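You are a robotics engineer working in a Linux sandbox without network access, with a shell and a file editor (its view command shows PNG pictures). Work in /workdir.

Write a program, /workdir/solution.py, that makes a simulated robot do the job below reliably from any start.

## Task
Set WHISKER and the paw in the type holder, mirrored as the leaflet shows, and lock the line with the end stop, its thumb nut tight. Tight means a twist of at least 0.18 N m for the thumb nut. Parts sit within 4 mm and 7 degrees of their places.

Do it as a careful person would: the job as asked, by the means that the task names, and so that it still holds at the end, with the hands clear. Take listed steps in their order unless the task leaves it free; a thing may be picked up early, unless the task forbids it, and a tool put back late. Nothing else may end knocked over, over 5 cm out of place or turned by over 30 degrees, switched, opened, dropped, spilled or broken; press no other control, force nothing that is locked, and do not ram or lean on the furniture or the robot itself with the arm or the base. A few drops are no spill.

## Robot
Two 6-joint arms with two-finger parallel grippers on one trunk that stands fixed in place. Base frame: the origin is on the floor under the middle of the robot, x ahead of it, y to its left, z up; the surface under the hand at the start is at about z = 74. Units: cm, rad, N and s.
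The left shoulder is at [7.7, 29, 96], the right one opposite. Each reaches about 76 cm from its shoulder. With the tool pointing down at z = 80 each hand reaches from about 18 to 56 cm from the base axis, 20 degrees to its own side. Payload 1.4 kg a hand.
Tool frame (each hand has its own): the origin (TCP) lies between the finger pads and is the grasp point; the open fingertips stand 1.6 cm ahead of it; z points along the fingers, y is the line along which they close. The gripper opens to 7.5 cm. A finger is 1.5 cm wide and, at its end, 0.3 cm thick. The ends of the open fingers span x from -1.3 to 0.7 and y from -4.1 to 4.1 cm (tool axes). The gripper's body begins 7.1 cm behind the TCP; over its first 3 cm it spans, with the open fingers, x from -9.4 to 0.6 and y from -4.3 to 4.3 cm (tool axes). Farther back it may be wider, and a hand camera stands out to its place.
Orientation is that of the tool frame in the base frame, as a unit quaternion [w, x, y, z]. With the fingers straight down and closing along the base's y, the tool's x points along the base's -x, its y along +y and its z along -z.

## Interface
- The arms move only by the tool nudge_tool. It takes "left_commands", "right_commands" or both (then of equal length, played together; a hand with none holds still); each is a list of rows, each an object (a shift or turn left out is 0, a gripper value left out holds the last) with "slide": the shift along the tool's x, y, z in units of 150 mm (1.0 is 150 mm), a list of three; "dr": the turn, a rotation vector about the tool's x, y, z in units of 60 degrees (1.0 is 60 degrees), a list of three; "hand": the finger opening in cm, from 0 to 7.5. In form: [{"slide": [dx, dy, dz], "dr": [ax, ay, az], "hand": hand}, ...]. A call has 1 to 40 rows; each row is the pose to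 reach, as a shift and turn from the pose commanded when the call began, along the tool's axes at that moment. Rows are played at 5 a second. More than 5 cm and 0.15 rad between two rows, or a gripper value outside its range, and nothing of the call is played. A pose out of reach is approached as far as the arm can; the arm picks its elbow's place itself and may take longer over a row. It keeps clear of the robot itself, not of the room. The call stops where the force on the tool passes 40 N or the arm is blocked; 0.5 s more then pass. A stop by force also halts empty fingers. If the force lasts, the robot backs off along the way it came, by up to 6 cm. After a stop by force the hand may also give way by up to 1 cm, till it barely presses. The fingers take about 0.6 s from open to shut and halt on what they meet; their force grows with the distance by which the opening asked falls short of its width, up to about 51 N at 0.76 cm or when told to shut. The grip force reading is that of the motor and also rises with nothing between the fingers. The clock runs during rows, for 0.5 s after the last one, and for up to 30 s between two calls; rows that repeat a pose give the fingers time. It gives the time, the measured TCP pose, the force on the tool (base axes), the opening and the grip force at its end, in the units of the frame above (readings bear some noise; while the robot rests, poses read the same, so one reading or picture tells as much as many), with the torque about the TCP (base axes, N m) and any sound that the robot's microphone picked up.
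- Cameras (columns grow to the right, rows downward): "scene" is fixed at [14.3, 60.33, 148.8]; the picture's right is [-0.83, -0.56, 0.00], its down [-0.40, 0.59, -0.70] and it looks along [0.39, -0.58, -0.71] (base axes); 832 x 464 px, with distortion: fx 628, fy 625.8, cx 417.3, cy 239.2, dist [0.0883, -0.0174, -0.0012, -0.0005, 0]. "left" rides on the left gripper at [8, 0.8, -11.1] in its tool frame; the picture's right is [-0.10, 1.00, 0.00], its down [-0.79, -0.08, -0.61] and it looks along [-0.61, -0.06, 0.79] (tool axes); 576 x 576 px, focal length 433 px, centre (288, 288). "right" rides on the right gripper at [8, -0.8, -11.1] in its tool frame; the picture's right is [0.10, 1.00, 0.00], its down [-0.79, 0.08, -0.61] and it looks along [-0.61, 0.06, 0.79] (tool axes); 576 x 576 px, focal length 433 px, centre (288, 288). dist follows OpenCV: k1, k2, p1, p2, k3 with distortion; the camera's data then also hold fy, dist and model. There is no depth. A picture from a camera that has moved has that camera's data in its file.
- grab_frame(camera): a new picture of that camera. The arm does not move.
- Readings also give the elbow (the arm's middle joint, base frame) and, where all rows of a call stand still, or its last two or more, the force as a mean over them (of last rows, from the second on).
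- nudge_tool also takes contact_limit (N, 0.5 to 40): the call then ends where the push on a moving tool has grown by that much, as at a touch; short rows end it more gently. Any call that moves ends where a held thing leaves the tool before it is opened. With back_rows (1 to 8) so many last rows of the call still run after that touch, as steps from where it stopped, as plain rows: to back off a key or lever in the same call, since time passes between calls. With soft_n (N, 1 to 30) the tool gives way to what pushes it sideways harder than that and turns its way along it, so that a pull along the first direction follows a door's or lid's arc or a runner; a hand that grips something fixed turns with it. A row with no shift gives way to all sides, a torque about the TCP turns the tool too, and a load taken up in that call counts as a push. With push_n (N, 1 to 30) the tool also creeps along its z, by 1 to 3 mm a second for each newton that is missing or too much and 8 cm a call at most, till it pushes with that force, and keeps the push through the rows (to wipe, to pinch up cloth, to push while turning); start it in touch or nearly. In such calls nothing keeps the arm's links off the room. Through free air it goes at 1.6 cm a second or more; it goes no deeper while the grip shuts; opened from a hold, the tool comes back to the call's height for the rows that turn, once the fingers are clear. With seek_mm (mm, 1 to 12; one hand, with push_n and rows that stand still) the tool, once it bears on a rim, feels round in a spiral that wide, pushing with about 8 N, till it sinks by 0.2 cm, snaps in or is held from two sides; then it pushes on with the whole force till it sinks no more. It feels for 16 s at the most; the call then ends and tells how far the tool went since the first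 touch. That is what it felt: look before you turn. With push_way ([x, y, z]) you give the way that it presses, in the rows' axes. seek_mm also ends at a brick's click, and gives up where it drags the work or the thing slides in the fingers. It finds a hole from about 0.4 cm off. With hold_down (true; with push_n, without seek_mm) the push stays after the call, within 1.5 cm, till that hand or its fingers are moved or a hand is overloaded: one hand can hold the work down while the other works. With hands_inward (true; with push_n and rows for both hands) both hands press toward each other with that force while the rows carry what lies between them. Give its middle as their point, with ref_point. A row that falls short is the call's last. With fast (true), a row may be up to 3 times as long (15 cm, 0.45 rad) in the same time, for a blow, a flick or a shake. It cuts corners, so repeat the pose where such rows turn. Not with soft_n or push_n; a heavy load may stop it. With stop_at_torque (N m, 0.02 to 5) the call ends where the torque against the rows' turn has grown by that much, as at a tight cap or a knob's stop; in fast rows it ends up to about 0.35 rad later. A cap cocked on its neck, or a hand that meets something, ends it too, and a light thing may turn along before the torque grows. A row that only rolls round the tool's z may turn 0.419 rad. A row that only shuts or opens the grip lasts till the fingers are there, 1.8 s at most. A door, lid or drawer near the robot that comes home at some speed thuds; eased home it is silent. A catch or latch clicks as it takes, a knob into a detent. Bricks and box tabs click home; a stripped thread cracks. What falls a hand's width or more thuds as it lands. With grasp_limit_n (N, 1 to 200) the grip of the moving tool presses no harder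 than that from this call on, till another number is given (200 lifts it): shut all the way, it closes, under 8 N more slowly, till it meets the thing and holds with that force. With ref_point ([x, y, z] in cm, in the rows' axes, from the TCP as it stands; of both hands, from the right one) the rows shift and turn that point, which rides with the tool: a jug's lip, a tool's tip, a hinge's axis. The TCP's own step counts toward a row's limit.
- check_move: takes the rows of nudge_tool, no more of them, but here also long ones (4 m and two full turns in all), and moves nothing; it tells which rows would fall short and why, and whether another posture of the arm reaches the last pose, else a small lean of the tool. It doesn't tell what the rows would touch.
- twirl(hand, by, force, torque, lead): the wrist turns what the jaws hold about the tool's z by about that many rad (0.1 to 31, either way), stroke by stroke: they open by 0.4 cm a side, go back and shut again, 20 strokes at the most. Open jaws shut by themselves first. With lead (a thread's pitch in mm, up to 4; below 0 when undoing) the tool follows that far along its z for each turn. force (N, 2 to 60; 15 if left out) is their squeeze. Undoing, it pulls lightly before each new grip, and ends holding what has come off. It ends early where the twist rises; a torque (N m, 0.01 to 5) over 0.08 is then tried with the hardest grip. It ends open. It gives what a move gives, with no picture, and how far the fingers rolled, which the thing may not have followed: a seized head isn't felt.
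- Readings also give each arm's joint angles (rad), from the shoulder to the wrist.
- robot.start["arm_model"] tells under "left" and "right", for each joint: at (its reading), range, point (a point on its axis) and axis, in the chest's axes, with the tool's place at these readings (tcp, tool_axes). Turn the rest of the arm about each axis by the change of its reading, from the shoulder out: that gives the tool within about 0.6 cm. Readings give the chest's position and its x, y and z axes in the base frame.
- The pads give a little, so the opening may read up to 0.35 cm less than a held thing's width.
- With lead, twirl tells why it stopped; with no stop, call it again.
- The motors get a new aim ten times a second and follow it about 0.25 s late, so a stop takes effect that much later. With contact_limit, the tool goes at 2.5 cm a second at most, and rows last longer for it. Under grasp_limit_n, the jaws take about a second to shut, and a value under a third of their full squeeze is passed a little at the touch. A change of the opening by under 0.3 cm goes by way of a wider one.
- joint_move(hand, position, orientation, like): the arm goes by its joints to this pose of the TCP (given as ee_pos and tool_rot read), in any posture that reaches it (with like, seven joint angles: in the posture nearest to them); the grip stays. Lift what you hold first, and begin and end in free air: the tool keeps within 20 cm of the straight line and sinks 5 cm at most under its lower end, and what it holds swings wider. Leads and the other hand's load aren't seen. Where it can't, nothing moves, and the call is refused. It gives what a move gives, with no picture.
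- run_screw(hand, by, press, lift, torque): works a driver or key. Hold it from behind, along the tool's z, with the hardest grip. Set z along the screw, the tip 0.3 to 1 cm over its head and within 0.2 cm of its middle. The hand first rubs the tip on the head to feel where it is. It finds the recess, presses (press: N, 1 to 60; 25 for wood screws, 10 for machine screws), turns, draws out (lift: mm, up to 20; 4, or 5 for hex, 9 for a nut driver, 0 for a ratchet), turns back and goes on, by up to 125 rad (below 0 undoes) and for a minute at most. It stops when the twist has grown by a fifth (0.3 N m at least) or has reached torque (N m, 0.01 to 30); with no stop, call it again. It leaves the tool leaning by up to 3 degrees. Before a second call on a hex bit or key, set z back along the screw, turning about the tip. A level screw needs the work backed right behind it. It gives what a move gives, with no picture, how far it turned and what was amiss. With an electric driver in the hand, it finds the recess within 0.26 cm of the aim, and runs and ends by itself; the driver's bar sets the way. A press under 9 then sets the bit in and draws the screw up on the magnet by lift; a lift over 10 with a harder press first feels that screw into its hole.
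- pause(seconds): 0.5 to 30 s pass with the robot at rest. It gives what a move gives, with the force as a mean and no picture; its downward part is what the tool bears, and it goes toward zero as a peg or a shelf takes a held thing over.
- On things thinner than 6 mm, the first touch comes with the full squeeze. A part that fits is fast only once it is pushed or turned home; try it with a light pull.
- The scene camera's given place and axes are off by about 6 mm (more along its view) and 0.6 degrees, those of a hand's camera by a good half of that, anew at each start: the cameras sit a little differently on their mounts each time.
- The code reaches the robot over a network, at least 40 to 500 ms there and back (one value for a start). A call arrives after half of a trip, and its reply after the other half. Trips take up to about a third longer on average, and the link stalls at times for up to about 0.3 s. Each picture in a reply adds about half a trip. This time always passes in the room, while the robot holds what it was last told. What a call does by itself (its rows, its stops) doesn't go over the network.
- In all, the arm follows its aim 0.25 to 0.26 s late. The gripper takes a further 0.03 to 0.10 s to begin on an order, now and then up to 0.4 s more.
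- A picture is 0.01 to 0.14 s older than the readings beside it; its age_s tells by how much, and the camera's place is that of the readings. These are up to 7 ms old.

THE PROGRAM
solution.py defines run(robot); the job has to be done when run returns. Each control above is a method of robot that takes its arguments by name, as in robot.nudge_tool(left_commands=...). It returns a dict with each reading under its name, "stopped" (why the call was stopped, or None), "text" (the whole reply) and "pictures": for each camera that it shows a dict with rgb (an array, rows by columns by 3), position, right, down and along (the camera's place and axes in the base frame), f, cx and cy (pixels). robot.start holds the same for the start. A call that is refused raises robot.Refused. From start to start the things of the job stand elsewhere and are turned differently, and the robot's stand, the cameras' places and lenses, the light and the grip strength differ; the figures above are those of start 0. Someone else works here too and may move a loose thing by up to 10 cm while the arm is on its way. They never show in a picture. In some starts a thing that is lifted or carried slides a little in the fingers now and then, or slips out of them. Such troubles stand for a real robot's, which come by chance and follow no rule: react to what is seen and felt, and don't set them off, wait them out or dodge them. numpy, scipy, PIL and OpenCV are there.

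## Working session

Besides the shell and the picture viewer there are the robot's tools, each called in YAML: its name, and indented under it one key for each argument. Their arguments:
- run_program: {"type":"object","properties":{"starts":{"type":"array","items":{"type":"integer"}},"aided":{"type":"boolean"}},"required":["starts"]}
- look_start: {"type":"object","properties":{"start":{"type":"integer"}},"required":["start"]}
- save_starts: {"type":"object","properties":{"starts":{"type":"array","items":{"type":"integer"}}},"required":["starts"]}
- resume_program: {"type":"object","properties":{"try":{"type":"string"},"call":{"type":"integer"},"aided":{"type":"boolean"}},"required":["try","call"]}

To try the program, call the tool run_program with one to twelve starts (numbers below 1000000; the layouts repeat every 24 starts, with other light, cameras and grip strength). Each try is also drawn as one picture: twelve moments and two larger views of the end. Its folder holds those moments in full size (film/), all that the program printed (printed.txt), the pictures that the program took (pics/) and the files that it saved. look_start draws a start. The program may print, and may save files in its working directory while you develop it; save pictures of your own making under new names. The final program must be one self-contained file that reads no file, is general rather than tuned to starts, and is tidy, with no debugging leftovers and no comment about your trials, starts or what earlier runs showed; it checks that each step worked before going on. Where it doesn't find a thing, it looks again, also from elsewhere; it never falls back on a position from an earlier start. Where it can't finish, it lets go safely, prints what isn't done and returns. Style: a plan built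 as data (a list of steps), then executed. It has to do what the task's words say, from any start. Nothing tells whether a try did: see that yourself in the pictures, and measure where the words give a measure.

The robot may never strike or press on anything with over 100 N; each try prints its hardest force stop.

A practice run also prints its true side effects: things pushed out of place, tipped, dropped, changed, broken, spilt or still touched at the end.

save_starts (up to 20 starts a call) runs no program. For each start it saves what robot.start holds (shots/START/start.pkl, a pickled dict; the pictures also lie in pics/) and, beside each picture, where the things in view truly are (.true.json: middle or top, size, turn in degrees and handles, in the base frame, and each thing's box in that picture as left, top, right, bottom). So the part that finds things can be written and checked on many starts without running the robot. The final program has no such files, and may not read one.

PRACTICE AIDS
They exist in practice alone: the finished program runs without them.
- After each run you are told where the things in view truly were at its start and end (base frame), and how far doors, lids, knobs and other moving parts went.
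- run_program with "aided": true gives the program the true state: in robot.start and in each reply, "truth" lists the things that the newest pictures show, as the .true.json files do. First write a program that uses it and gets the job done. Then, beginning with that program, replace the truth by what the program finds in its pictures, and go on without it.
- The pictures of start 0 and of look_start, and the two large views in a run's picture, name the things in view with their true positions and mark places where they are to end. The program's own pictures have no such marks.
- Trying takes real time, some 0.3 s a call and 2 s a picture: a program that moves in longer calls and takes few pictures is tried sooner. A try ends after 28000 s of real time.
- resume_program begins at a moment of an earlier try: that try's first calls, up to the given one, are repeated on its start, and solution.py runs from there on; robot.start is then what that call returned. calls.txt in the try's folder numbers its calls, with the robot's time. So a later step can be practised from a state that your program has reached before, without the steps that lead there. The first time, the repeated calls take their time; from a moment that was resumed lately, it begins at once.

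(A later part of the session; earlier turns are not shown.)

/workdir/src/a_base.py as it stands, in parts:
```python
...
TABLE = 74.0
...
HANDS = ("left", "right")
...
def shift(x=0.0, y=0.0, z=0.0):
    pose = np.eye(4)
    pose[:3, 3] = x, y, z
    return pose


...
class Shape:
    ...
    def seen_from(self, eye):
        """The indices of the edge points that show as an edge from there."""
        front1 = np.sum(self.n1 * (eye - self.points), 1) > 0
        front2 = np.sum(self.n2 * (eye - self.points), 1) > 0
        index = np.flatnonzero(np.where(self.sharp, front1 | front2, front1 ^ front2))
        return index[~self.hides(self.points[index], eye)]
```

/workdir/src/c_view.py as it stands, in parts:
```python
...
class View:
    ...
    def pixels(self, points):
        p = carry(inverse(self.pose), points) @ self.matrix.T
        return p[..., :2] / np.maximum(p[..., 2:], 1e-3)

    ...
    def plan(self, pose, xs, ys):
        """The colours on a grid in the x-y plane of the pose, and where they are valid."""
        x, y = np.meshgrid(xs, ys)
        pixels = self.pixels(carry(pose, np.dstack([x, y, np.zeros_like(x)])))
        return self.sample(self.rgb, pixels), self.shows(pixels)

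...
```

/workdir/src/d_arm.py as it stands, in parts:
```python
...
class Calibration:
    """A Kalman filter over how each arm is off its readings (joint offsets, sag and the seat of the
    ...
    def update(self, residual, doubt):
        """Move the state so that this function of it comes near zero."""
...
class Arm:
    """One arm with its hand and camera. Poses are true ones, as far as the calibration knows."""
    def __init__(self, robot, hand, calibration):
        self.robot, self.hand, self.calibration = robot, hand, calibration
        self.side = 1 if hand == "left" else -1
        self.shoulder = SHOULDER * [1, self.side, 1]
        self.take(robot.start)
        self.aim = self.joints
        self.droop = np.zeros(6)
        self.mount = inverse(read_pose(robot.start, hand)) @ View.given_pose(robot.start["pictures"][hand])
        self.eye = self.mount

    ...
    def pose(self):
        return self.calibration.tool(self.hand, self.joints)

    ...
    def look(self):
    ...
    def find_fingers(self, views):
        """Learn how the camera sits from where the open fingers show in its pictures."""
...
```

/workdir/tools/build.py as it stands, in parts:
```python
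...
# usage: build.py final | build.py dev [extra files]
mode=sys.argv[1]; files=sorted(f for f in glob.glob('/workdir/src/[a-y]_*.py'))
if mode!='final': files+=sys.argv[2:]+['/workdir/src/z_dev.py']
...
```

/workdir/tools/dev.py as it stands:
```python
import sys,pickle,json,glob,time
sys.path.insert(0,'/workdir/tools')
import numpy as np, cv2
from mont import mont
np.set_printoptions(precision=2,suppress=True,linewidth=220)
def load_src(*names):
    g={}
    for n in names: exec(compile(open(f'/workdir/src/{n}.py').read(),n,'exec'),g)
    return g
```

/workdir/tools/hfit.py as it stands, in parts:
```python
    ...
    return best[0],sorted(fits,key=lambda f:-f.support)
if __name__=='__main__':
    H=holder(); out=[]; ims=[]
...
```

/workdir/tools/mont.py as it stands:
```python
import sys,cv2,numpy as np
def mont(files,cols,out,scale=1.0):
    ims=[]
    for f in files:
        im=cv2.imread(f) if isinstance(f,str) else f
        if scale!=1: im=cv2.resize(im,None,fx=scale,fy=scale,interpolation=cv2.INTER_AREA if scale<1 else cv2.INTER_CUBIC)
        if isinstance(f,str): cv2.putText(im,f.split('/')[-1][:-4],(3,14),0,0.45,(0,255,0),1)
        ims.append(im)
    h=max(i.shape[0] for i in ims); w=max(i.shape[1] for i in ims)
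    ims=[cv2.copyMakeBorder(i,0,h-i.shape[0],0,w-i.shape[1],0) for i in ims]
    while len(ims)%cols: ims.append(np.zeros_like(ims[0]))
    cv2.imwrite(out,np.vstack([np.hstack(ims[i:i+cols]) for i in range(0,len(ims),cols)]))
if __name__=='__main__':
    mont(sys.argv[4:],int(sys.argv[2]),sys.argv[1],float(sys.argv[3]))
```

run_program:
  starts: [24,25,26,27,28,29,30,31,32,33,34,35]
  aided: true

```text
start 24: the program ran to its end; ended at 45 s after 31 calls; force stops 0; side effects: none; picture: runs/008_start24/film.png
truly, at the start (base frame, cm): type holder middle [52.4, 11.4, 76.0], turned -118.0 degrees; brass w type middle [38.2, 17.8, 75.1], turned 130.0 degrees; brass h type middle [58.1, -6.3, 75.1], turned -51.0 degrees; brass i type middle [42.0, 2.5, 75.1], turned 142.0 degrees; brass s type middle [55.1, -2.3, 75.1], turned -60.0 degrees; brass k type middle [43.8, 31.7, 75.1], turned 6.0 degrees; brass e type middle [34.2, -5.9, 75.1], turned -112.0 degrees; brass r type middle [39.7, 25.1, 75.1], turned -81.0 degrees; brass paw type middle [45.1, -4.0, 75.1], turned -176.0 degrees; end stop middle [33.7, 0.1, 74.7], turned -111.0 degrees; thumb nut middle [49.7, -8.7, 74.8], turned 34.0 degrees; collar middle [35.3, -22.8, 74.8], turned 110.0 degrees; purse middle [43.1, -22.8, 74.9], turned -86.0 degrees; key case middle [50.4, -22.8, 74.9], turned -95.0 degrees; order box right front ear middle [38.0, -37.7, 74.1], turned to -0.0 degrees (shut 90.0, open 0.0); order box inner wall middle [49.8, -31.9, 74.1], turned to -0.0 degrees (shut 90.0, open 0.0)
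truly, at the end (base frame, cm): type holder middle [52.4, 11.4, 76.0], turned -118.0 degrees; brass i type middle [42.0, 2.5, 75.1], turned 142.0 degrees; brass k type middle [43.8, 31.7, 75.1], turned 6.0 degrees; brass e type middle [34.2, -5.9, 75.1], turned -112.0 degrees; brass paw type middle [45.1, -4.0, 75.1], turned -176.0 degrees; end stop middle [33.7, 0.1, 74.7], turned -111.0 degrees; order box right front ear middle [38.0, -37.7, 74.1], turned to -0.0 degrees (shut 90.0, open 0.0); order box right side middle [38.0, -48.9, 74.1], turned to 0.0 degrees (shut 90.0, open 0.0); collar middle [35.3, -22.8, 74.8], turned 110.0 degrees; black leather ring middle [44.8, 39.0, 74.6], turned -90.0 degrees; order box right back ear middle [38.0, -60.0, 74.1], turned to 0.0 degrees (shut 90.0, open 0.0); purse middle [43.1, -22.8, 74.9], turned -86.0 degrees; order box front wall middle [49.8, -37.7, 74.1], turned to -0.0 degrees (shut 90.0, open 0.0); order box inner wall middle [49.8, -31.9, 74.1], turned to -0.0 degrees (shut 90.0, open 0.0); order box middle [49.8, -48.9, 74.1], turned 180.0 degrees; steel pommel middle [52.3, 38.5, 74.6], turned -90.0 degrees
truly, parts that move: order box right front ear turns from 90 (shut) to 0 (open) degrees: -0 at the start, -0 to -0 on the way, -0 at the end; order box inner wall turns from 90 (shut) to 0 (open) degrees: -0 at the start, -0 to -0 on the way, -0 at the end; order box right side turns from 90 (shut) to 0 (open) degrees: 0 at the start, 0 to 0 on the way, 0 at the end; order box right back ear turns from 90 (shut) to 0 (open) degrees: 0 at the start, 0 to 0 on the way, 0 at the end; order box front wall turns from 90 (shut) to 0 (open) degrees: -0 at the start, -0 to -0 on the way, -0 at the end
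[-0.13 -0.26 -0.04 -0.13 -0.26 -0.04 -0.13 -0.26 -0.06]
[-0.21 -0.3   0.5  -0.21 -0.3   0.49 -0.21 -0.3   0.49]

start 25: the program ran to its end; ended at 46 s after 31 calls; force stops 0; side effects: none; picture: runs/008_start25/film.png
truly, at the start (base frame, cm): type holder middle [52.9, 16.1, 76.0], turned -91.0 degrees; brass w type middle [49.3, 2.9, 75.1], turned -19.0 degrees; brass h type middle [36.7, -7.5, 75.1], turned -163.0 degrees; brass i type middle [34.4, 36.1, 75.1], turned -55.0 degrees; brass s type middle [50.4, -0.9, 75.1], turned 117.0 degrees; brass k type middle [47.6, 30.0, 75.1], turned -16.0 degrees; brass e type middle [62.4, 8.8, 75.1], turned -170.0 degrees; brass r type middle [36.1, 17.9, 75.1], turned -171.0 degrees; brass paw type middle [32.0, 13.4, 75.1], turned -61.0 degrees; end stop middle [65.3, 15.3, 74.7], turned 39.0 degrees; thumb nut middle [31.9, -0.5, 74.8], turned -146.0 degrees; collar middle [35.3, -17.8, 74.8], turned 110.0 degrees; purse middle [43.1, -17.8, 74.9], turned -86.0 degrees; black leather ring middle [44.8, 44.0, 74.6], turned -90.0 degrees; steel pommel middle [52.3, 43.5, 74.6], turned -90.0 degrees; key case middle [50.4, -17.8, 74.9], turned -95.0 degrees
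truly, at the end (base frame, cm): type holder middle [52.9, 16.1, 76.0], turned -91.0 degrees; brass k type middle [47.6, 30.0, 75.1], turned -16.0 degrees; brass e type middle [62.4, 8.8, 75.1], turned -170.0 degrees; end stop middle [65.3, 15.3, 74.7], turned 39.0 degrees; thumb nut middle [31.9, -0.5, 74.8], turned -146.0 degrees; order box right side middle [38.0, -43.9, 74.1], turned to 0.0 degrees (shut 90.0, open 0.0); order box right front ear middle [38.0, -32.7, 74.1], turned to -0.0 degrees (shut 90.0, open 0.0); order box right back ear middle [38.0, -55.0, 74.1], turned to 0.0 degrees (shut 90.0, open 0.0); black leather ring middle [44.8, 44.0, 74.6], turned -90.0 degrees; red leather ring middle [44.8, 50.5, 74.6], turned -90.0 degrees; order box middle [49.8, -43.9, 74.1], turned 180.0 degrees; order box front wall middle [49.8, -32.7, 74.1], turned to -0.0 degrees (shut 90.0, open 0.0); order box wall top middle [49.8, -29.8, 74.1], turned to -0.0 degrees (shut 90.0, open 0.0); purse middle [43.1, -17.8, 74.9], turned -86.0 degrees; order box inner wall middle [49.8, -26.9, 74.1], turned to -0.0 degrees (shut 90.0, open 0.0); order box right lid wing middle [38.9, -66.2, 74.1], turned to 0.0 degrees (shut 90.0, open 0.0)
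truly, parts that move: order box right front ear turns from 90 (shut) to 0 (open) degrees: -0 at the start, -0 to -0 on the way, -0 at the end; order box right side turns from 90 (shut) to 0 (open) degrees: 0 at the start, 0 to 0 on the way, 0 at the end; order box right back ear turns from 90 (shut) to 0 (open) degrees: 0 at the start, 0 to 0 on the way, 0 at the end; order box front wall turns from 90 (shut) to 0 (open) degrees: -0 at the start, -0 to -0 on the way, -0 at the end; order box inner wall turns from 90 (shut) to 0 (open) degrees: -0 at the start, -0 to -0 on the way, -0 at the end; order box wall top turns from 90 (shut) to 0 (open) degrees: -0 at the start, -0 to -0 on the way, -0 at the end; order box right lid wing turns from 90 (shut) to 0 (open) degrees: 0 at the start, 0 to 0 on the way, 0 at the end
[ 0.41 -0.01 -0.22  0.32  0.03 -0.05  0.78 -0.14 -0.71]
[ 0.03  0.12 -0.22  0.03  0.11 -0.26  0.04  0.12 -0.26]

start 26: the program ran to its end; ended at 40 s after 31 calls; force stops 0; side effects: none; picture: runs/008_start26/film.png
truly, at the start (base frame, cm): type holder middle [53.7, -9.7, 76.0], turned -85.0 degrees; brass w type middle [46.6, 20.0, 75.1], turned -87.0 degrees; brass h type middle [37.2, -14.1, 75.1], turned -49.0 degrees; brass i type middle [36.5, 10.4, 75.1], turned -90.0 degrees; brass s type middle [33.2, -12.9, 75.1], turned 63.0 degrees; brass k type middle [27.2, 5.8, 75.1], turned 42.0 degrees; brass e type middle [40.1, 21.7, 75.1], turned 37.0 degrees; brass r type middle [57.7, 21.8, 75.1], turned 176.0 degrees; brass paw type middle [38.1, 2.8, 75.1], turned 113.0 degrees; end stop middle [30.2, 25.1, 74.7], turned -92.0 degrees; thumb nut middle [36.1, -5.6, 74.8], turned 128.0 degrees; black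 leather ring middle [32.3, 40.5, 74.6], turned -90.0 degrees; beige leather ring middle [33.8, 47.0, 74.6], turned -90.0 degrees; red leather ring middle [39.8, 40.5, 74.6], turned -90.0 degrees; brown leather ring middle [33.8, 57.0, 74.6], turned -90.0 degrees; collar middle [30.3, -27.8, 74.8], turned 110.0 degrees
truly, at the end (base frame, cm): type holder middle [47.3, -6.3, 76.0], turned -84.0 degrees; brass w type middle [46.6, 20.0, 75.1], turned -87.0 degrees; brass h type middle [37.2, -14.1, 75.1], turned -49.0 degrees; brass i type middle [36.5, 10.4, 75.1], turned -90.0 degrees; brass s type middle [33.2, -12.9, 75.1], turned 63.0 degrees; brass k type middle [27.2, 5.8, 75.1], turned 42.0 degrees; brass e type middle [40.1, 21.7, 75.1], turned 37.0 degrees; brass r type middle [57.7, 21.8, 75.1], turned 176.0 degrees; brass paw type middle [38.1, 2.8, 75.1], turned 113.0 degrees; end stop middle [30.2, 25.1, 74.7], turned -92.0 degrees; thumb nut middle [36.1, -5.6, 74.8], turned 128.0 degrees; black leather ring middle [32.3, 40.5, 74.6], turned -90.0 degrees; order box right front ear middle [33.0, -42.7, 74.1], turned to -0.0 degrees (shut 90.0, open 0.0); collar middle [30.3, -27.8, 74.8], turned 110.0 degrees; beige leather ring middle [33.8, 47.0, 74.6], turned -90.0 degrees; red leather ring middle [39.8, 40.5, 74.6], turned -90.0 degrees
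truly, parts that move: order box right front ear turns from 90 (shut) to 0 (open) degrees: -0 at the start, -0 to -0 on the way, -0 at the end; order box right side turns from 90 (shut) to 0 (open) degrees: 0 at the start, 0 to 0 on the way, 0 at the end
[-0.39  0.23  0.01 -0.38  0.23 -0.03 -0.38  0.23 -0.05]
[-0.43  0.06  0.06 -0.42  0.06  0.01 -0.42  0.06  0.01]

start 27: the program ran to its end; ended at 62 s after 31 calls; force stops 0; side effects: none; picture: runs/008_start27/film.png
truly, at the start (base frame, cm): type holder middle [42.6, 3.1, 76.0], turned -136.0 degrees; brass w type middle [36.1, 18.4, 75.1], turned -100.0 degrees; brass h type middle [32.2, 21.6, 75.1], turned -84.0 degrees; brass i type middle [54.4, 2.5, 75.1], turned -155.0 degrees; brass s type middle [50.9, -12.8, 75.1], turned -14.0 degrees; brass k type middle [47.7, 20.6, 75.1], turned 51.0 degrees; brass e type middle [30.4, -4.2, 75.1], turned -119.0 degrees; brass r type middle [36.2, -18.1, 75.1], turned 11.0 degrees; brass paw type middle [26.9, 1.2, 75.1], turned 78.0 degrees; end stop middle [44.4, -19.6, 74.7], turned -47.0 degrees; thumb nut middle [36.7, -11.2, 74.8], turned 30.0 degrees; collar middle [30.3, -27.8, 74.8], turned 110.0 degrees; purse middle [38.1, -27.8, 74.9], turned -86.0 degrees; key case middle [45.4, -27.8, 74.9], turned -95.0 degrees; black leather ring middle [39.8, 34.0, 74.6], turned -90.0 degrees; steel pommel middle [47.3, 33.5, 74.6], turned -90.0 degrees
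truly, at the end (base frame, cm): type holder middle [42.6, 3.1, 76.0], turned -136.0 degrees; brass w type middle [36.1, 18.4, 75.1], turned -100.0 degrees; brass h type middle [32.2, 21.6, 75.1], turned -84.0 degrees; brass i type middle [54.4, 2.5, 75.1], turned -155.0 degrees; brass k type middle [47.7, 20.6, 75.1], turned 51.0 degrees; end stop middle [44.4, -19.6, 74.7], turned -47.0 degrees; black leather ring middle [32.3, 40.5, 74.6], turned -90.0 degrees; order box right front ear middle [33.0, -42.7, 74.1], turned to -0.0 degrees (shut 90.0, open 0.0); beige leather ring middle [33.8, 47.0, 74.6], turned -90.0 degrees; collar middle [30.3, -27.8, 74.8], turned 110.0 degrees; red leather ring middle [39.8, 40.5, 74.6], turned -90.0 degrees; order box right side middle [33.0, -53.9, 74.1], turned to 0.0 degrees (shut 90.0, open 0.0); black leather ring middle [39.8, 34.0, 74.6], turned -90.0 degrees; purse middle [38.1, -27.8, 74.9], turned -86.0 degrees; brown leather ring middle [33.8, 57.0, 74.6], turned -90.0 degrees; order box wall top middle [44.8, -39.8, 74.1], turned to -0.0 degrees (shut 90.0, open 0.0)
truly, parts that move: order box wall top turns from 90 (shut) to 0 (open) degrees: -0 at the start, -0 to -0 on the way, -0 at the end; order box front wall turns from 90 (shut) to 0 (open) degrees: -0 at the start, -0 to -0 on the way, -0 at the end; order box inner wall turns from 90 (shut) to 0 (open) degrees: -0 at the start, -0 to -0 on the way, -0 at the end; order box right front ear turns from 90 (shut) to 0 (open) degrees: -0 at the start, -0 to -0 on the way, -0 at the end; order box right side turns from 90 (shut) to 0 (open) degrees: 0 at the start, 0 to 0 on the way, 0 at the end
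[0.17 0.04 0.16 0.18 0.04 0.16 0.17 0.04 0.15]
[ 0.13 -0.18 -0.36  0.13 -0.18 -0.36  0.13 -0.18 -0.36]

start 28: the program ran to its end; ended at 47 s after 31 calls; force stops 0; side effects: none; picture: runs/008_start28/film.png
truly, at the start (base frame, cm): type holder middle [40.6, 14.8, 76.0], turned -111.0 degrees; brass w type middle [28.4, 35.9, 75.1], turned 47.0 degrees; brass h type middle [52.3, 14.2, 75.1], turned 179.0 degrees; brass i type middle [28.8, 28.0, 75.1], turned 22.0 degrees; brass s type middle [47.8, -6.7, 75.1], turned 67.0 degrees; brass k type middle [52.9, 32.2, 75.1], turned 89.0 degrees; brass e type middle [44.9, -1.9, 75.1], turned 121.0 degrees; brass r type middle [44.0, 30.2, 75.1], turned 138.0 degrees; brass paw type middle [31.2, 6.1, 75.1], turned -109.0 degrees; end stop middle [52.2, 19.1, 74.7], turned -122.0 degrees; thumb nut middle [38.6, -1.7, 74.8], turned -64.0 degrees; collar middle [30.3, -12.8, 74.8], turned 110.0 degrees; purse middle [38.1, -12.8, 74.9], turned -86.0 degrees; key case middle [45.4, -12.8, 74.9], turned -95.0 degrees; order box inner wall middle [44.8, -21.9, 74.1], turned to -0.0 degrees (shut 90.0, open 0.0); order box right front ear middle [33.0, -27.7, 74.1], turned to -0.0 degrees (shut 90.0, open 0.0)
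truly, at the end (base frame, cm): type holder middle [40.6, 14.8, 76.0], turned -111.0 degrees; brass w type middle [28.4, 35.9, 75.1], turned 47.0 degrees; brass h type middle [52.3, 14.2, 75.1], turned 179.0 degrees; brass i type middle [28.8, 28.0, 75.1], turned 22.0 degrees; brass s type middle [47.8, -6.7, 75.1], turned 67.0 degrees; brass k type middle [52.9, 32.2, 75.1], turned 89.0 degrees; brass e type middle [44.9, -1.9, 75.1], turned 121.0 degrees; brass r type middle [44.0, 30.2, 75.1], turned 138.0 degrees; brass paw type middle [31.2, 6.1, 75.1], turned -109.0 degrees; end stop middle [52.2, 19.1, 74.7], turned -122.0 degrees; thumb nut middle [38.6, -1.7, 74.8], turned -64.0 degrees; order box right side middle [33.0, -38.9, 74.1], turned to 0.0 degrees (shut 90.0, open 0.0); order box right back ear middle [33.0, -50.0, 74.1], turned to 0.0 degrees (shut 90.0, open 0.0); order box right front ear middle [33.0, -27.7, 74.1], turned to -0.0 degrees (shut 90.0, open 0.0); black leather ring middle [39.8, 49.0, 74.6], turned -90.0 degrees; order box middle [44.8, -38.9, 74.1], turned 180.0 degrees
truly, parts that move: order box inner wall turns from 90 (shut) to 0 (open) degrees: -0 at the start, -0 to -0 on the way, -0 at the end; order box right front ear turns from 90 (shut) to 0 (open) degrees: -0 at the start, -0 to -0 on the way, -0 at the end; order box front wall turns from 90 (shut) to 0 (open) degrees: -0 at the start, -0 to -0 on the way, -0 at the end; order box back wall turns from 90 (shut) to 0 (open) degrees: -0 at the start, -0 to -0 on the way, -0 at the end; order box right side turns from 90 (shut) to 0 (open) degrees: 0 at the start, 0 to 0 on the way, 0 at the end; order box right back ear turns from 90 (shut) to 0 (open) degrees: 0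 at the start, 0 to 0 on the way, 0 at the end
[-0.62  0.61  0.29 -0.62  0.6   0.29 -0.62  0.6   0.29]
[-0.49 -0.25 -0.07 -0.49 -0.25 -0.07 -0.5  -0.25 -0.07]

start 29: the program ran to its end; ended at 36 s after 25 calls; force stops 0; side effects: none; picture: runs/008_start29/film.png
truly, at the start (base frame, cm): type holder middle [46.4, 32.0, 76.0], turned 178.0 degrees; brass w type middle [40.6, 16.3, 75.1], turned -35.0 degrees; brass h type middle [44.7, 2.7, 75.1], turned -6.0 degrees; brass i type middle [40.8, 47.5, 75.1], turned -80.0 degrees; brass s type middle [44.3, 21.7, 75.1], turned 141.0 degrees; brass k type middle [32.0, 12.0, 75.1], turned 107.0 degrees; brass e type middle [62.4, 6.0, 75.1], turned 11.0 degrees; brass r type middle [32.1, 34.2, 75.1], turned -84.0 degrees; brass paw type middle [62.6, 22.6, 75.1], turned -117.0 degrees; end stop middle [35.7, 41.4, 74.7], turned 22.0 degrees; thumb nut middle [58.9, 11.4, 74.8], turned 120.0 degrees; order box right side middle [38.0, -38.9, 74.1], turned to 0.0 degrees (shut 90.0, open 0.0); order box right front ear middle [38.0, -27.7, 74.1], turned to -0.0 degrees (shut 90.0, open 0.0); order box right back ear middle [38.0, -50.0, 74.1], turned to 0.0 degrees (shut 90.0, open 0.0); order box middle [49.8, -38.9, 74.1], turned 180.0 degrees; order box front wall middle [49.8, -27.7, 74.1], turned to -0.0 degrees (shut 90.0, open 0.0)
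truly, at the end (base frame, cm): type holder middle [46.4, 32.0, 76.0], turned 178.0 degrees; brass h type middle [44.7, 2.7, 75.1], turned -6.0 degrees; brass i type middle [40.8, 47.5, 75.1], turned -80.0 degrees; brass e type middle [62.4, 6.0, 75.1], turned 11.0 degrees; brass r type middle [32.1, 34.2, 75.1], turned -84.0 degrees; brass paw type middle [62.6, 22.6, 75.1], turned -117.0 degrees; end stop middle [35.7, 41.4, 74.7], turned 22.0 degrees; thumb nut middle [58.9, 11.4, 74.8], turned 120.0 degrees; order box right side middle [38.0, -38.9, 74.1], turned to 0.0 degrees (shut 90.0, open 0.0); order box right back ear middle [38.0, -50.0, 74.1], turned to 0.0 degrees (shut 90.0, open 0.0); order box right front ear middle [38.0, -27.7, 74.1], turned to -0.0 degrees (shut 90.0, open 0.0); black leather ring middle [37.3, 55.5, 74.6], turned -90.0 degrees; black leather ring middle [44.8, 49.0, 74.6], turned -90.0 degrees; red leather ring middle [44.8, 55.5, 74.6], turned -90.0 degrees; order box right lid wing middle [38.9, -61.2, 74.1], turned to 0.0 degrees (shut 90.0, open 0.0); order box middle [49.8, -38.9, 74.1], turned 180.0 degrees
truly, parts that move: order box right side turns from 90 (shut) to 0 (open) degrees: 0 at the start, 0 to 0 on the way, 0 at the end; order box right front ear turns from 90 (shut) to 0 (open) degrees: -0 at the start, -0 to -0 on the way, -0 at the end; order box right back ear turns from 90 (shut) to 0 (open) degrees: 0 at the start, 0 to 0 on the way, 0 at the end; order box front wall turns from 90 (shut) to 0 (open) degrees: -0 at the start, -0 to -0 on the way, -0 at the end; order box right lid wing turns from 90 (shut) to 0 (open) degrees: 0 at the start, 0 to 0 on the way, 0 at the end; order box inner wall turns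 from 90 (shut) to 0 (open) degrees: -0 at the start, -0 to -0 on the way, -0 at the end
[ 0.22 -0.06 -0.2   0.23 -0.06 -0.21  0.23 -0.06 -0.22]
[ 0.25 -0.08 -0.35  0.25 -0.08 -0.35  0.24 -0.08 -0.36]

start 30: the program ran to its end; ended at 42 s after 25 calls; force stops 0; side effects: none; picture: runs/008_start30/film.png
truly, at the start (base frame, cm): type holder middle [58.2, 19.7, 76.0], turned -84.0 degrees; brass w type middle [50.8, 27.3, 75.1], turned -107.0 degrees; brass h type middle [59.4, 0.8, 75.1], turned 129.0 degrees; brass i type middle [41.7, 19.6, 75.1], turned 3.0 degrees; brass s type middle [42.1, 6.6, 75.1], turned -46.0 degrees; brass k type middle [44.2, 26.0, 75.1], turned -16.0 degrees; brass e type middle [54.4, 36.1, 75.1], turned -94.0 degrees; brass r type middle [46.2, 21.3, 75.1], turned -149.0 degrees; brass paw type middle [65.3, 4.3, 75.1], turned 65.0 degrees; end stop middle [61.5, 35.0, 74.7], turned 176.0 degrees; thumb nut middle [47.2, 15.5, 74.8], turned 40.0 degrees; collar middle [40.3, -12.8, 74.8], turned 110.0 degrees; purse middle [48.1, -12.8, 74.9], turned -86.0 degrees; order box right front ear middle [43.0, -27.7, 74.1], turned to -0.0 degrees (shut 90.0, open 0.0); key case middle [55.4, -12.8, 74.9], turned -95.0 degrees; order box inner wall middle [54.8, -21.9, 74.1], turned to -0.0 degrees (shut 90.0, open 0.0)
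truly, at the end (base frame, cm): type holder middle [58.2, 19.7, 76.0], turned -84.0 degrees; brass w type middle [50.8, 27.3, 75.1], turned -107.0 degrees; brass h type middle [59.4, 0.8, 75.1], turned 129.0 degrees; brass i type middle [41.7, 19.6, 75.1], turned 3.0 degrees; brass k type middle [44.2, 26.0, 75.1], turned -16.0 degrees; brass e type middle [54.4, 36.1, 75.1], turned -94.0 degrees; brass r type middle [46.2, 21.3, 75.1], turned -149.0 degrees; brass paw type middle [65.3, 4.3, 75.1], turned 65.0 degrees; end stop middle [61.5, 35.0, 74.7], turned 176.0 degrees; thumb nut middle [47.2, 15.5, 74.8], turned 40.0 degrees; order box right side middle [43.0, -38.9, 74.1], turned to 0.0 degrees (shut 90.0, open 0.0); order box right back ear middle [43.0, -50.0, 74.1], turned to 0.0 degrees (shut 90.0, open 0.0); order box right front ear middle [43.0, -27.7, 74.1], turned to -0.0 degrees (shut 90.0, open 0.0); order box right lid wing middle [43.9, -61.2, 74.1], turned to 0.0 degrees (shut 90.0, open 0.0); order box middle [54.8, -38.9, 74.1], turned 180.0 degrees; order box back wall middle [54.8, -50.1, 74.1], turned to -0.0 degrees (shut 90.0, open 0.0)
truly, parts that move: order box right front ear turns from 90 (shut) to 0 (open) degrees: -0 at the start, -0 to -0 on the way, -0 at the end; order box inner wall turns from 90 (shut) to 0 (open) degrees: -0 at the start, -0 to -0 on the way, -0 at the end; order box right side turns from 90 (shut) to 0 (open) degrees: 0 at the start, 0 to 0 on the way, 0 at the end; order box back wall turns from 90 (shut) to 0 (open) degrees: -0 at the start, -0 to -0 on the way, -0 at the end; order box wall top turns from 90 (shut) to 0 (open) degrees: -0 at the start, -0 to -0 on the way, -0 at the end; order box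 front wall turns from 90 (shut) to 0 (open) degrees: -0 at the start, -0 to -0 on the way, -0 at the end; order box right back ear turns from 90 (shut) to 0 (open) degrees: 0 at the start, 0 to 0 on the way, 0 at the end; order box right lid wing turns from 90 (shut) to 0 (open) degrees: 0 at the start, 0 to 0 on the way, 0 at the end
[ 0.02 -0.24 -0.59  0.03 -0.24 -0.6   0.02 -0.24 -0.6 ]
[ 0.18 -0.03 -0.01  0.18 -0.03 -0.    0.18 -0.02 -0.02]

start 31: the program ran to its end; ended at 37 s after 25 calls; force stops 0; side effects: none; picture: runs/008_start31/film.png
truly, at the start (base frame, cm): type holder middle [55.6, 23.7, 76.0], turned 1.0 degrees; brass w type middle [40.8, 32.9, 75.1], turned -166.0 degrees; brass h type middle [57.6, 15.2, 75.1], turned -68.0 degrees; brass i type middle [66.0, 5.5, 75.1], turned -89.0 degrees; brass s type middle [49.0, 5.7, 75.1], turned 178.0 degrees; brass k type middle [39.0, 45.1, 75.1], turned -111.0 degrees; brass e type middle [54.0, 15.9, 75.1], turned -91.0 degrees; brass r type middle [32.3, 42.5, 75.1], turned -168.0 degrees; brass paw type middle [37.3, -9.5, 75.1], turned 67.0 degrees; end stop middle [48.0, 13.0, 74.7], turned -43.0 degrees; thumb nut middle [58.2, 31.3, 74.8], turned 157.0 degrees; collar middle [35.3, -17.8, 74.8], turned 110.0 degrees; purse middle [43.1, -17.8, 74.9], turned -86.0 degrees; key case middle [50.4, -17.8, 74.9], turned -95.0 degrees; order box right front ear middle [38.0, -32.7, 74.1], turned to -0.0 degrees (shut 90.0, open 0.0); order box inner wall middle [49.8, -26.9, 74.1], turned to -0.0 degrees (shut 90.0, open 0.0)
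truly, at the end (base frame, cm): type holder middle [55.6, 23.7, 76.0], turned 1.0 degrees; brass w type middle [40.8, 32.9, 75.1], turned -166.0 degrees; brass h type middle [57.6, 15.2, 75.1], turned -68.0 degrees; brass i type middle [66.0, 5.5, 75.1], turned -89.0 degrees; brass k type middle [39.0, 45.1, 75.1], turned -111.0 degrees; brass e type middle [54.0, 15.9, 75.1], turned -91.0 degrees; brass r type middle [32.3, 42.5, 75.1], turned -168.0 degrees; brass paw type middle [37.3, -9.5, 75.1], turned 67.0 degrees; end stop middle [48.0, 13.0, 74.7], turned -43.0 degrees; thumb nut middle [58.2, 31.3, 74.8], turned 157.0 degrees; order box right side middle [38.0, -43.9, 74.1], turned to 0.0 degrees (shut 90.0, open 0.0); order box right front ear middle [38.0, -32.7, 74.1], turned to -0.0 degrees (shut 90.0, open 0.0); black leather ring middle [37.3, 50.5, 74.6], turned -90.0 degrees; order box right back ear middle [38.0, -55.0, 74.1], turned to 0.0 degrees (shut 90.0, open 0.0); black leather ring middle [44.8, 44.0, 74.6], turned -90.0 degrees; red leather ring middle [44.8, 50.5, 74.6], turned -90.0 degrees
truly, parts that move: order box right front ear turns from 90 (shut) to 0 (open) degrees: -0 at the start, -0 to -0 on the way, -0 at the end; order box inner wall turns from 90 (shut) to 0 (open) degrees: -0 at the start, -0 to -0 on the way, -0 at the end; order box right side turns from 90 (shut) to 0 (open) degrees: 0 at the start, 0 to 0 on the way, 0 at the end; order box front wall turns from 90 (shut) to 0 (open) degrees: -0 at the start, -0 to -0 on the way, -0 at the end; order box right back ear turns from 90 (shut) to 0 (open) degrees: 0 at the start, 0 to 0 on the way, 0 at the end
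[-0.27 -0.19  0.27 -0.27 -0.19  0.27 -0.27 -0.19  0.27]
[-0.18 -0.29  0.24 -0.18 -0.29  0.25 -0.18 -0.29  0.25]

start 32: the program ran to its end; ended at 45 s after 31 calls; force stops 0; side effects: none; picture: runs/008_start32/film.png
truly, at the start (base frame, cm): type holder middle [53.8, 8.5, 76.0], turned 97.0 degrees; brass w type middle [44.6, 11.0, 75.1], turned -151.0 degrees; brass h type middle [64.4, -6.3, 75.1], turned 103.0 degrees; brass i type middle [52.2, 30.1, 75.1], turned 140.0 degrees; brass s type middle [37.3, 11.9, 75.1], turned 71.0 degrees; brass k type middle [32.3, 8.2, 75.1], turned -114.0 degrees; brass e type middle [59.3, 24.6, 75.1], turned 101.0 degrees; brass r type middle [38.7, 16.0, 75.1], turned 92.0 degrees; brass paw type middle [44.9, 1.3, 75.1], turned -74.0 degrees; end stop middle [40.0, 34.8, 74.7], turned -32.0 degrees; thumb nut middle [65.2, 5.8, 74.8], turned -90.0 degrees; collar middle [35.3, -17.8, 74.8], turned 110.0 degrees; purse middle [43.1, -17.8, 74.9], turned -86.0 degrees; key case middle [50.4, -17.8, 74.9], turned -95.0 degrees; order box right front ear middle [38.0, -32.7, 74.1], turned to -0.0 degrees (shut 90.0, open 0.0); order box inner wall middle [49.8, -26.9, 74.1], turned to -0.0 degrees (shut 90.0, open 0.0)
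truly, at the end (base frame, cm): type holder middle [55.0, 0.4, 76.0], turned 97.0 degrees; brass w type middle [44.6, 11.0, 75.1], turned -151.0 degrees; brass h type middle [64.4, -6.3, 75.1], turned 103.0 degrees; brass i type middle [52.2, 30.1, 75.1], turned 140.0 degrees; brass e type middle [59.3, 24.6, 75.1], turned 101.0 degrees; brass r type middle [38.7, 16.0, 75.1], turned 92.0 degrees; brass paw type middle [44.9, 1.3, 75.1], turned -74.0 degrees; end stop middle [40.0, 34.8, 74.7], turned -32.0 degrees; thumb nut middle [65.2, 5.8, 74.8], turned -90.0 degrees; order box right side middle [38.0, -43.9, 74.1], turned to 0.0 degrees (shut 90.0, open 0.0); order box right front ear middle [38.0, -32.7, 74.1], turned to -0.0 degrees (shut 90.0, open 0.0); order box right back ear middle [38.0, -55.0, 74.1], turned to 0.0 degrees (shut 90.0, open 0.0); black leather ring middle [44.8, 44.0, 74.6], turned -90.0 degrees; collar middle [35.3, -17.8, 74.8], turned 110.0 degrees; order box middle [49.8, -43.9, 74.1], turned 180.0 degrees; order box front wall middle [49.8, -32.7, 74.1], turned to -0.0 degrees (shut 90.0, open 0.0)
truly, parts that move: order box right front ear turns from 90 (shut) to 0 (open) degrees: -0 at the start, -0 to -0 on the way, -0 at the end; order box inner wall turns from 90 (shut) to 0 (open) degrees: -0 at the start, -0 to -0 on the way, -0 at the end; order box right side turns from 90 (shut) to 0 (open) degrees: 0 at the start, 0 to 0 on the way, 0 at the end; order box wall top turns from 90 (shut) to 0 (open) degrees: -0 at the start, -0 to -0 on the way, -0 at the end; order box front wall turns from 90 (shut) to 0 (open) degrees: -0 at the start, -0 to -0 on the way, -0 at the end; order box right back ear turns from 90 (shut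) to 0 (open) degrees: 0 at the start, 0 to 0 on the way, 0 at the end
[-0.1  -0.04 -0.28 -0.09 -0.04 -0.28 -0.09 -0.04 -0.28]
[ 0.67 -0.22 -0.32  0.67 -0.22 -0.33  0.67 -0.22 -0.33]

start 33: the program ran to its end; ended at 29 s after 23 calls; force stops 0; side effects: none; picture: runs/008_start33/film.png
truly, at the start (base frame, cm): type holder middle [66.0, 21.7, 76.0], turned 62.0 degrees; brass w type middle [50.9, 16.5, 75.1], turned -4.0 degrees; brass h type middle [50.9, 28.4, 75.1], turned 101.0 degrees; brass i type middle [41.5, 14.2, 75.1], turned 97.0 degrees; brass s type middle [48.9, 3.4, 75.1], turned -150.0 degrees; brass k type middle [46.3, 35.6, 75.1], turned -23.0 degrees; brass e type middle [49.8, 20.8, 75.1], turned 149.0 degrees; brass r type middle [45.3, 27.1, 75.1], turned -85.0 degrees; brass paw type middle [63.7, 0.6, 75.1], turned -148.0 degrees; end stop middle [50.1, -5.0, 74.7], turned 77.0 degrees; thumb nut middle [55.3, 1.0, 74.8], turned 73.0 degrees; order box right side middle [48.0, -43.9, 74.1], turned to 0.0 degrees (shut 90.0, open 0.0); order box right front ear middle [48.0, -32.7, 74.1], turned to -0.0 degrees (shut 90.0, open 0.0); order box right back ear middle [48.0, -55.0, 74.1], turned to 0.0 degrees (shut 90.0, open 0.0); black leather ring middle [54.8, 44.0, 74.6], turned -90.0 degrees; collar middle [45.3, -17.8, 74.8], turned 110.0 degrees
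truly, at the end (base frame, cm): type holder middle [66.0, 21.7, 76.0], turned 62.0 degrees; brass w type middle [50.9, 16.5, 75.1], turned -4.0 degrees; brass h type middle [50.9, 28.4, 75.1], turned 101.0 degrees; brass i type middle [41.5, 14.2, 75.1], turned 97.0 degrees; brass s type middle [48.9, 3.4, 75.1], turned -150.0 degrees; brass k type middle [46.3, 35.6, 75.1], turned -23.0 degrees; brass e type middle [49.8, 20.8, 75.1], turned 149.0 degrees; brass r type middle [45.3, 27.1, 75.1], turned -85.0 degrees; brass paw type middle [63.7, 0.6, 75.1], turned -148.0 degrees; end stop middle [50.1, -5.0, 74.7], turned 77.0 degrees; thumb nut middle [55.3, 1.0, 74.8], turned 73.0 degrees; order box right side middle [48.0, -43.9, 74.1], turned to 0.0 degrees (shut 90.0, open 0.0); order box right front ear middle [48.0, -32.7, 74.1], turned to -0.0 degrees (shut 90.0, open 0.0); black leather ring middle [47.3, 50.5, 74.6], turned -90.0 degrees; order box right back ear middle [48.0, -55.0, 74.1], turned to 0.0 degrees (shut 90.0, open 0.0); beige leather ring middle [48.8, 57.0, 74.6], turned -90.0 degrees
truly, parts that move: order box right side turns from 90 (shut) to 0 (open) degrees: 0 at the start, 0 to 0 on the way, 0 at the end; order box right front ear turns from 90 (shut) to 0 (open) degrees: -0 at the start, -0 to -0 on the way, -0 at the end; order box right back ear turns from 90 (shut) to 0 (open) degrees: 0 at the start, 0 to 0 on the way, 0 at the end; order box inner wall turns from 90 (shut) to 0 (open) degrees: -0 at the start, -0 to -0 on the way, -0 at the end
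[-0.31 -0.01  0.24 -0.3  -0.01  0.22 -0.31 -0.01  0.24]
[ 0.1   0.09 -0.01  0.09  0.09 -0.01  0.09  0.09 -0.02]

start 34: the program ran to its end; ended at 45 s after 31 calls; force stops 0; side effects: none; picture: runs/008_start34/film.png
truly, at the start (base frame, cm): type holder middle [47.9, 16.5, 76.0], turned 101.0 degrees; brass w type middle [38.3, -4.3, 75.1], turned 11.0 degrees; brass h type middle [31.1, 19.7, 75.1], turned 146.0 degrees; brass i type middle [41.9, 33.5, 75.1], turned 77.0 degrees; brass s type middle [28.8, -5.0, 75.1], turned 110.0 degrees; brass k type middle [40.0, 10.1, 75.1], turned -43.0 degrees; brass e type middle [58.3, 4.3, 75.1], turned 137.0 degrees; brass r type middle [60.2, 9.5, 75.1], turned -95.0 degrees; brass paw type middle [37.1, 31.4, 75.1], turned 38.0 degrees; end stop middle [49.7, -2.6, 74.7], turned 65.0 degrees; thumb nut middle [57.7, 17.4, 74.8], turned -86.0 degrees; collar middle [30.3, -17.8, 74.8], turned 110.0 degrees; purse middle [38.1, -17.8, 74.9], turned -86.0 degrees; black leather ring middle [39.8, 44.0, 74.6], turned -90.0 degrees; key case middle [45.4, -17.8, 74.9], turned -95.0 degrees; steel pommel middle [47.3, 43.5, 74.6], turned -90.0 degrees
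truly, at the end (base frame, cm): type holder middle [47.9, 16.5, 76.0], turned 101.0 degrees; brass w type middle [38.3, -4.3, 75.1], turned 11.0 degrees; brass h type middle [31.1, 19.7, 75.1], turned 146.0 degrees; brass i type middle [41.9, 33.5, 75.1], turned 77.0 degrees; brass s type middle [28.8, -5.0, 75.1], turned 110.0 degrees; brass r type middle [60.2, 9.5, 75.1], turned -95.0 degrees; brass paw type middle [37.1, 31.4, 75.1], turned 38.0 degrees; thumb nut middle [57.7, 17.4, 74.8], turned -86.0 degrees; order box right side middle [33.0, -43.9, 74.1], turned to 0.0 degrees (shut 90.0, open 0.0); order box right front ear middle [33.0, -32.7, 74.1], turned to -0.0 degrees (shut 90.0, open 0.0); black leather ring middle [39.8, 44.0, 74.6], turned -90.0 degrees; order box right back ear middle [33.0, -55.0, 74.1], turned to 0.0 degrees (shut 90.0, open 0.0); order box middle [44.8, -43.9, 74.1], turned 180.0 degrees; collar middle [30.3, -17.8, 74.8], turned 110.0 degrees; order box front wall middle [44.8, -32.7, 74.1], turned to -0.0 degrees (shut 90.0, open 0.0); order box wall top middle [44.8, -29.8, 74.1], turned to -0.0 degrees (shut 90.0, open 0.0)
truly, parts that move: order box right side turns from 90 (shut) to 0 (open) degrees: 0 at the start, 0 to 0 on the way, 0 at the end; order box right front ear turns from 90 (shut) to 0 (open) degrees: -0 at the start, -0 to -0 on the way, -0 at the end; order box right back ear turns from 90 (shut) to 0 (open) degrees: 0 at the start, 0 to 0 on the way, 0 at the end; order box front wall turns from 90 (shut) to 0 (open) degrees: -0 at the start, -0 to -0 on the way, -0 at the end; order box wall top turns from 90 (shut) to 0 (open) degrees: -0 at the start, -0 to -0 on the way, -0 at the end
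[-0.08  0.04 -0.25 -0.08  0.04 -0.26 -0.08  0.04 -0.26]
[-0.17 -0.08  0.33 -0.16 -0.08  0.29 -0.16 -0.08  0.3 ]

start 35: the program ran to its end; ended at 46 s after 31 calls; force stops 0; side effects: none; picture: runs/008_start35/film.png
truly, at the start (base frame, cm): type holder middle [49.7, 9.4, 76.0], turned 119.0 degrees; brass w type middle [40.8, -3.4, 75.1], turned 91.0 degrees; brass h type middle [47.6, -8.0, 75.1], turned -174.0 degrees; brass i type middle [44.9, -4.1, 75.1], turned 48.0 degrees; brass s type middle [36.4, -1.8, 75.1], turned -6.0 degrees; brass k type middle [35.6, -11.8, 75.1], turned 113.0 degrees; brass e type middle [34.0, -5.5, 75.1], turned 73.0 degrees; brass r type middle [28.0, 20.7, 75.1], turned 81.0 degrees; brass paw type middle [35.0, 8.9, 75.1], turned -95.0 degrees; end stop middle [36.4, 16.7, 74.7], turned -99.0 degrees; thumb nut middle [30.3, 30.9, 74.8], turned -51.0 degrees; collar middle [30.3, -27.8, 74.8], turned 110.0 degrees; purse middle [38.1, -27.8, 74.9], turned -86.0 degrees; black leather ring middle [39.8, 34.0, 74.6], turned -90.0 degrees; key case middle [45.4, -27.8, 74.9], turned -95.0 degrees; black leather ring middle [32.3, 40.5, 74.6], turned -90.0 degrees
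truly, at the end (base frame, cm): type holder middle [49.7, 9.4, 76.0], turned 119.0 degrees; brass w type middle [40.8, -3.4, 75.1], turned 91.0 degrees; brass h type middle [47.6, -8.0, 75.1], turned -174.0 degrees; brass i type middle [44.9, -4.1, 75.1], turned 48.0 degrees; brass s type middle [36.4, -1.8, 75.1], turned -6.0 degrees; brass k type middle [35.6, -11.8, 75.1], turned 113.0 degrees; brass e type middle [34.0, -5.5, 75.1], turned 73.0 degrees; brass r type middle [28.0, 20.7, 75.1], turned 81.0 degrees; brass paw type middle [35.0, 8.9, 75.1], turned -95.0 degrees; end stop middle [36.4, 16.7, 74.7], turned -99.0 degrees; thumb nut middle [30.3, 30.9, 74.8], turned -51.0 degrees; black leather ring middle [32.3, 40.5, 74.6], turned -90.0 degrees; order box right front ear middle [33.0, -42.7, 74.1], turned to -0.0 degrees (shut 90.0, open 0.0); beige leather ring middle [33.8, 47.0, 74.6], turned -90.0 degrees; collar middle [30.3, -27.8, 74.8], turned 110.0 degrees; red leather ring middle [39.8, 40.5, 74.6], turned -90.0 degrees
truly, parts that move: order box right side turns from 90 (shut) to 0 (open) degrees: 0 at the start, 0 to 0 on the way, 0 at the end; order box right front ear turns from 90 (shut) to 0 (open) degrees: -0 at the start, -0 to -0 on the way, -0 at the end; order box wall top turns from 90 (shut) to 0 (open) degrees: -0 at the start, -0 to -0 on the way, -0 at the end; order box front wall turns from 90 (shut) to 0 (open) degrees: -0 at the start, -0 to -0 on the way, -0 at the end
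[-0.15 -0.17  0.1  -0.14 -0.17  0.08 -0.15 -0.17  0.06]
[ 0.02  0.21 -0.09  0.02  0.21 -0.1   0.02  0.21 -0.12]
```

```bash
cd /workdir && cat > tools/replay.py <<'E'
from dev import *
import os
class Diverged(BaseException): pass
class Replay:
    class Refused(Exception): pass
    def __init__(s,run):
        s.dir=run if os.path.isdir(run) else sorted(glob.glob(f'/workdir/runs/*{run}'))[-1]
        s.log=pickle.load(open(s.dir+'/log.pkl','rb')); s.i=0; s.start=s.reply(0)
    def reply(s,i):
        r=dict(s.log[i][2])
        if r.get('pictures'):
            r['pictures']={c:dict(p,rgb=cv2.imread(f'{s.dir}/pics/{i:03d}_{c}.png')[:,:,::-1].copy()) for c,p in r['pictures'].items()}
        return r
    def truth(s,i=None):
        T={}
        for _,_,r in s.log[:(s.i if i is None else i)+1]:
            for t in r.get('truth') or []: T[short(t['name'])]=t
        return T
    def __getattr__(s,name):
        def f(**kw):
            s.i+=1
            if s.i>=len(s.log) or s.log[s.i][0]!=name: raise Diverged(f'call {s.i} {name}')
            r=s.reply(s.i)
            if 'refused' in r: raise s.Refused(r['refused'])
            return r
        return f
def short(n):
    if n.startswith('brass') and n.endswith(' type'): n=n.split()[1]; return n if n=='paw' else n.upper()
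    return n
def load_all(extra=()):
    g={'__name__':'sol'}
    import types; m=types.ModuleType('sol'); sys.modules['sol']=m; g=m.__dict__
    for f in sorted(glob.glob('/workdir/src/[a-y]_*.py'))+list(extra): exec(compile(open(f).read(),f,'exec'),g)
    return g
def draw(v,items,k=1):
    im=np.clip(v.rgb[:,:,::-1]*(0.7+0.3*v.free[:,:,None]),0,255).astype(np.uint8); im=cv2.resize(im,None,fx=k,fy=k,interpolation=cv2.INTER_CUBIC)
    for shape,pose,*col in items:
        C=np.linalg.inv(pose)@v.pose; i=shape.seen_from(C[:3,3]); P=shape.points[i]@pose[:3,:3].T+pose[:3,3]
        for u,w in (v.pixels(P)+0.5)*k-0.5:
            if 0<=u<im.shape[1]-1 and 0<=w<im.shape[0]-1: im[int(round(w)),int(round(u))]=col[0] if col else (0,255,0)
    return im
E
cat > tools/sv.py <<'E'
from replay import *
G=load_all(); globals().update({k:v for k,v in G.items() if not k.startswith('__')})
def survey_views(run):
    R=Replay(run); cal=Calibration(); arms={h:Arm(R,h,cal) for h in HANDS}; V=[]
    for i,(name,kw,r) in enumerate(R.log):
        if name=='grab_frame':
            R.i=i-1; v=arms[kw['camera']].look(); v.truth=R.truth(); v.seen={short(t['name']) for t in r['truth']}; v.i=i; V.append(v)
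            a=arms[kw['camera']]; mine=[x for x in V if x.arm is a]
            if len(mine)==3:
                a.find_fingers(mine)
                for j,x in enumerate(mine):
                    R.i=x.i-1; y=a.look(); x.free=y.free; x.pose=y.pose
    return R,cal,arms,V
if __name__=='__main__':
    ims=[]
    for k in (25,29,33,35):
        R,cal,arms,V=survey_views(f'008_start{k}')
        xs=np.arange(82,16,-0.1); ys=np.arange(58,-36,-0.1); acc=np.zeros((len(ys),len(xs),3),np.uint8); best=np.full(acc.shape[:2],1e9)
        for h in HANDS:
            for v in [v for v in V if v.arm.hand==h][:3]:
                rgb,ok=v.plan(shift(z=TABLE),xs,ys); d=np.hypot(xs[None]-v.pose[0,3],ys[:,None]-v.pose[1,3]); m=ok&(d<best); acc[m]=rgb[m][:,::-1]; best[m]=d[m]
        ims.append(acc.transpose(1,0,2).copy())
    mont(ims,2,'view/a.png')
E
python3 tools/sv.py
```

```text
[ WARN:0@0.360] global loadsave.cpp:275 findDecoder imread_('/workdir/runs/008_start25/pics/005_left.png'): can't open/read file: check file path/integrity
Traceback (most recent call last):
  File "/workdir/tools/sv.py", line 17, in <module>
    R,cal,arms,V=survey_views(f'008_start{k}')
                 ~~~~~~~~~~~~^^^^^^^^^^^^^^^^^
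  File "/workdir/tools/sv.py", line 7, in survey_views
    R.i=i-1; v=arms[kw['camera']].look(); v.truth=R.truth(); v.seen={short(t['name']) for t in r['truth']}; v.i=i; V.append(v)
               ~~~~~~~~~~~~~~~~~~~~~~~^^
  File "/workdir/src/d_arm.py", line 165, in look
    picture = self.robot.grab_frame(camera=self.hand)["pictures"][self.hand]
              ~~~~~~~~~~~~~~~~~~~~~^^^^^^^^^^^^^^^^^^
  File "/workdir/tools/replay.py", line 23, in f
    r=s.reply(s.i)
  File "/workdir/tools/replay.py", line 12, in reply
    r['pictures']={c:dict(p,rgb=cv2.imread(f'{s.dir}/pics/{i:03d}_{c}.png')[:,:,::-1].copy()) for c,p in r['pictures'].items()}
                                ~~~~~~~~~~~~~~~~~~~~~~~~~~~~~~~~~~~~~~~~~~~^^^^^^^^^^
TypeError: 'NoneType' object is not subscriptable
```

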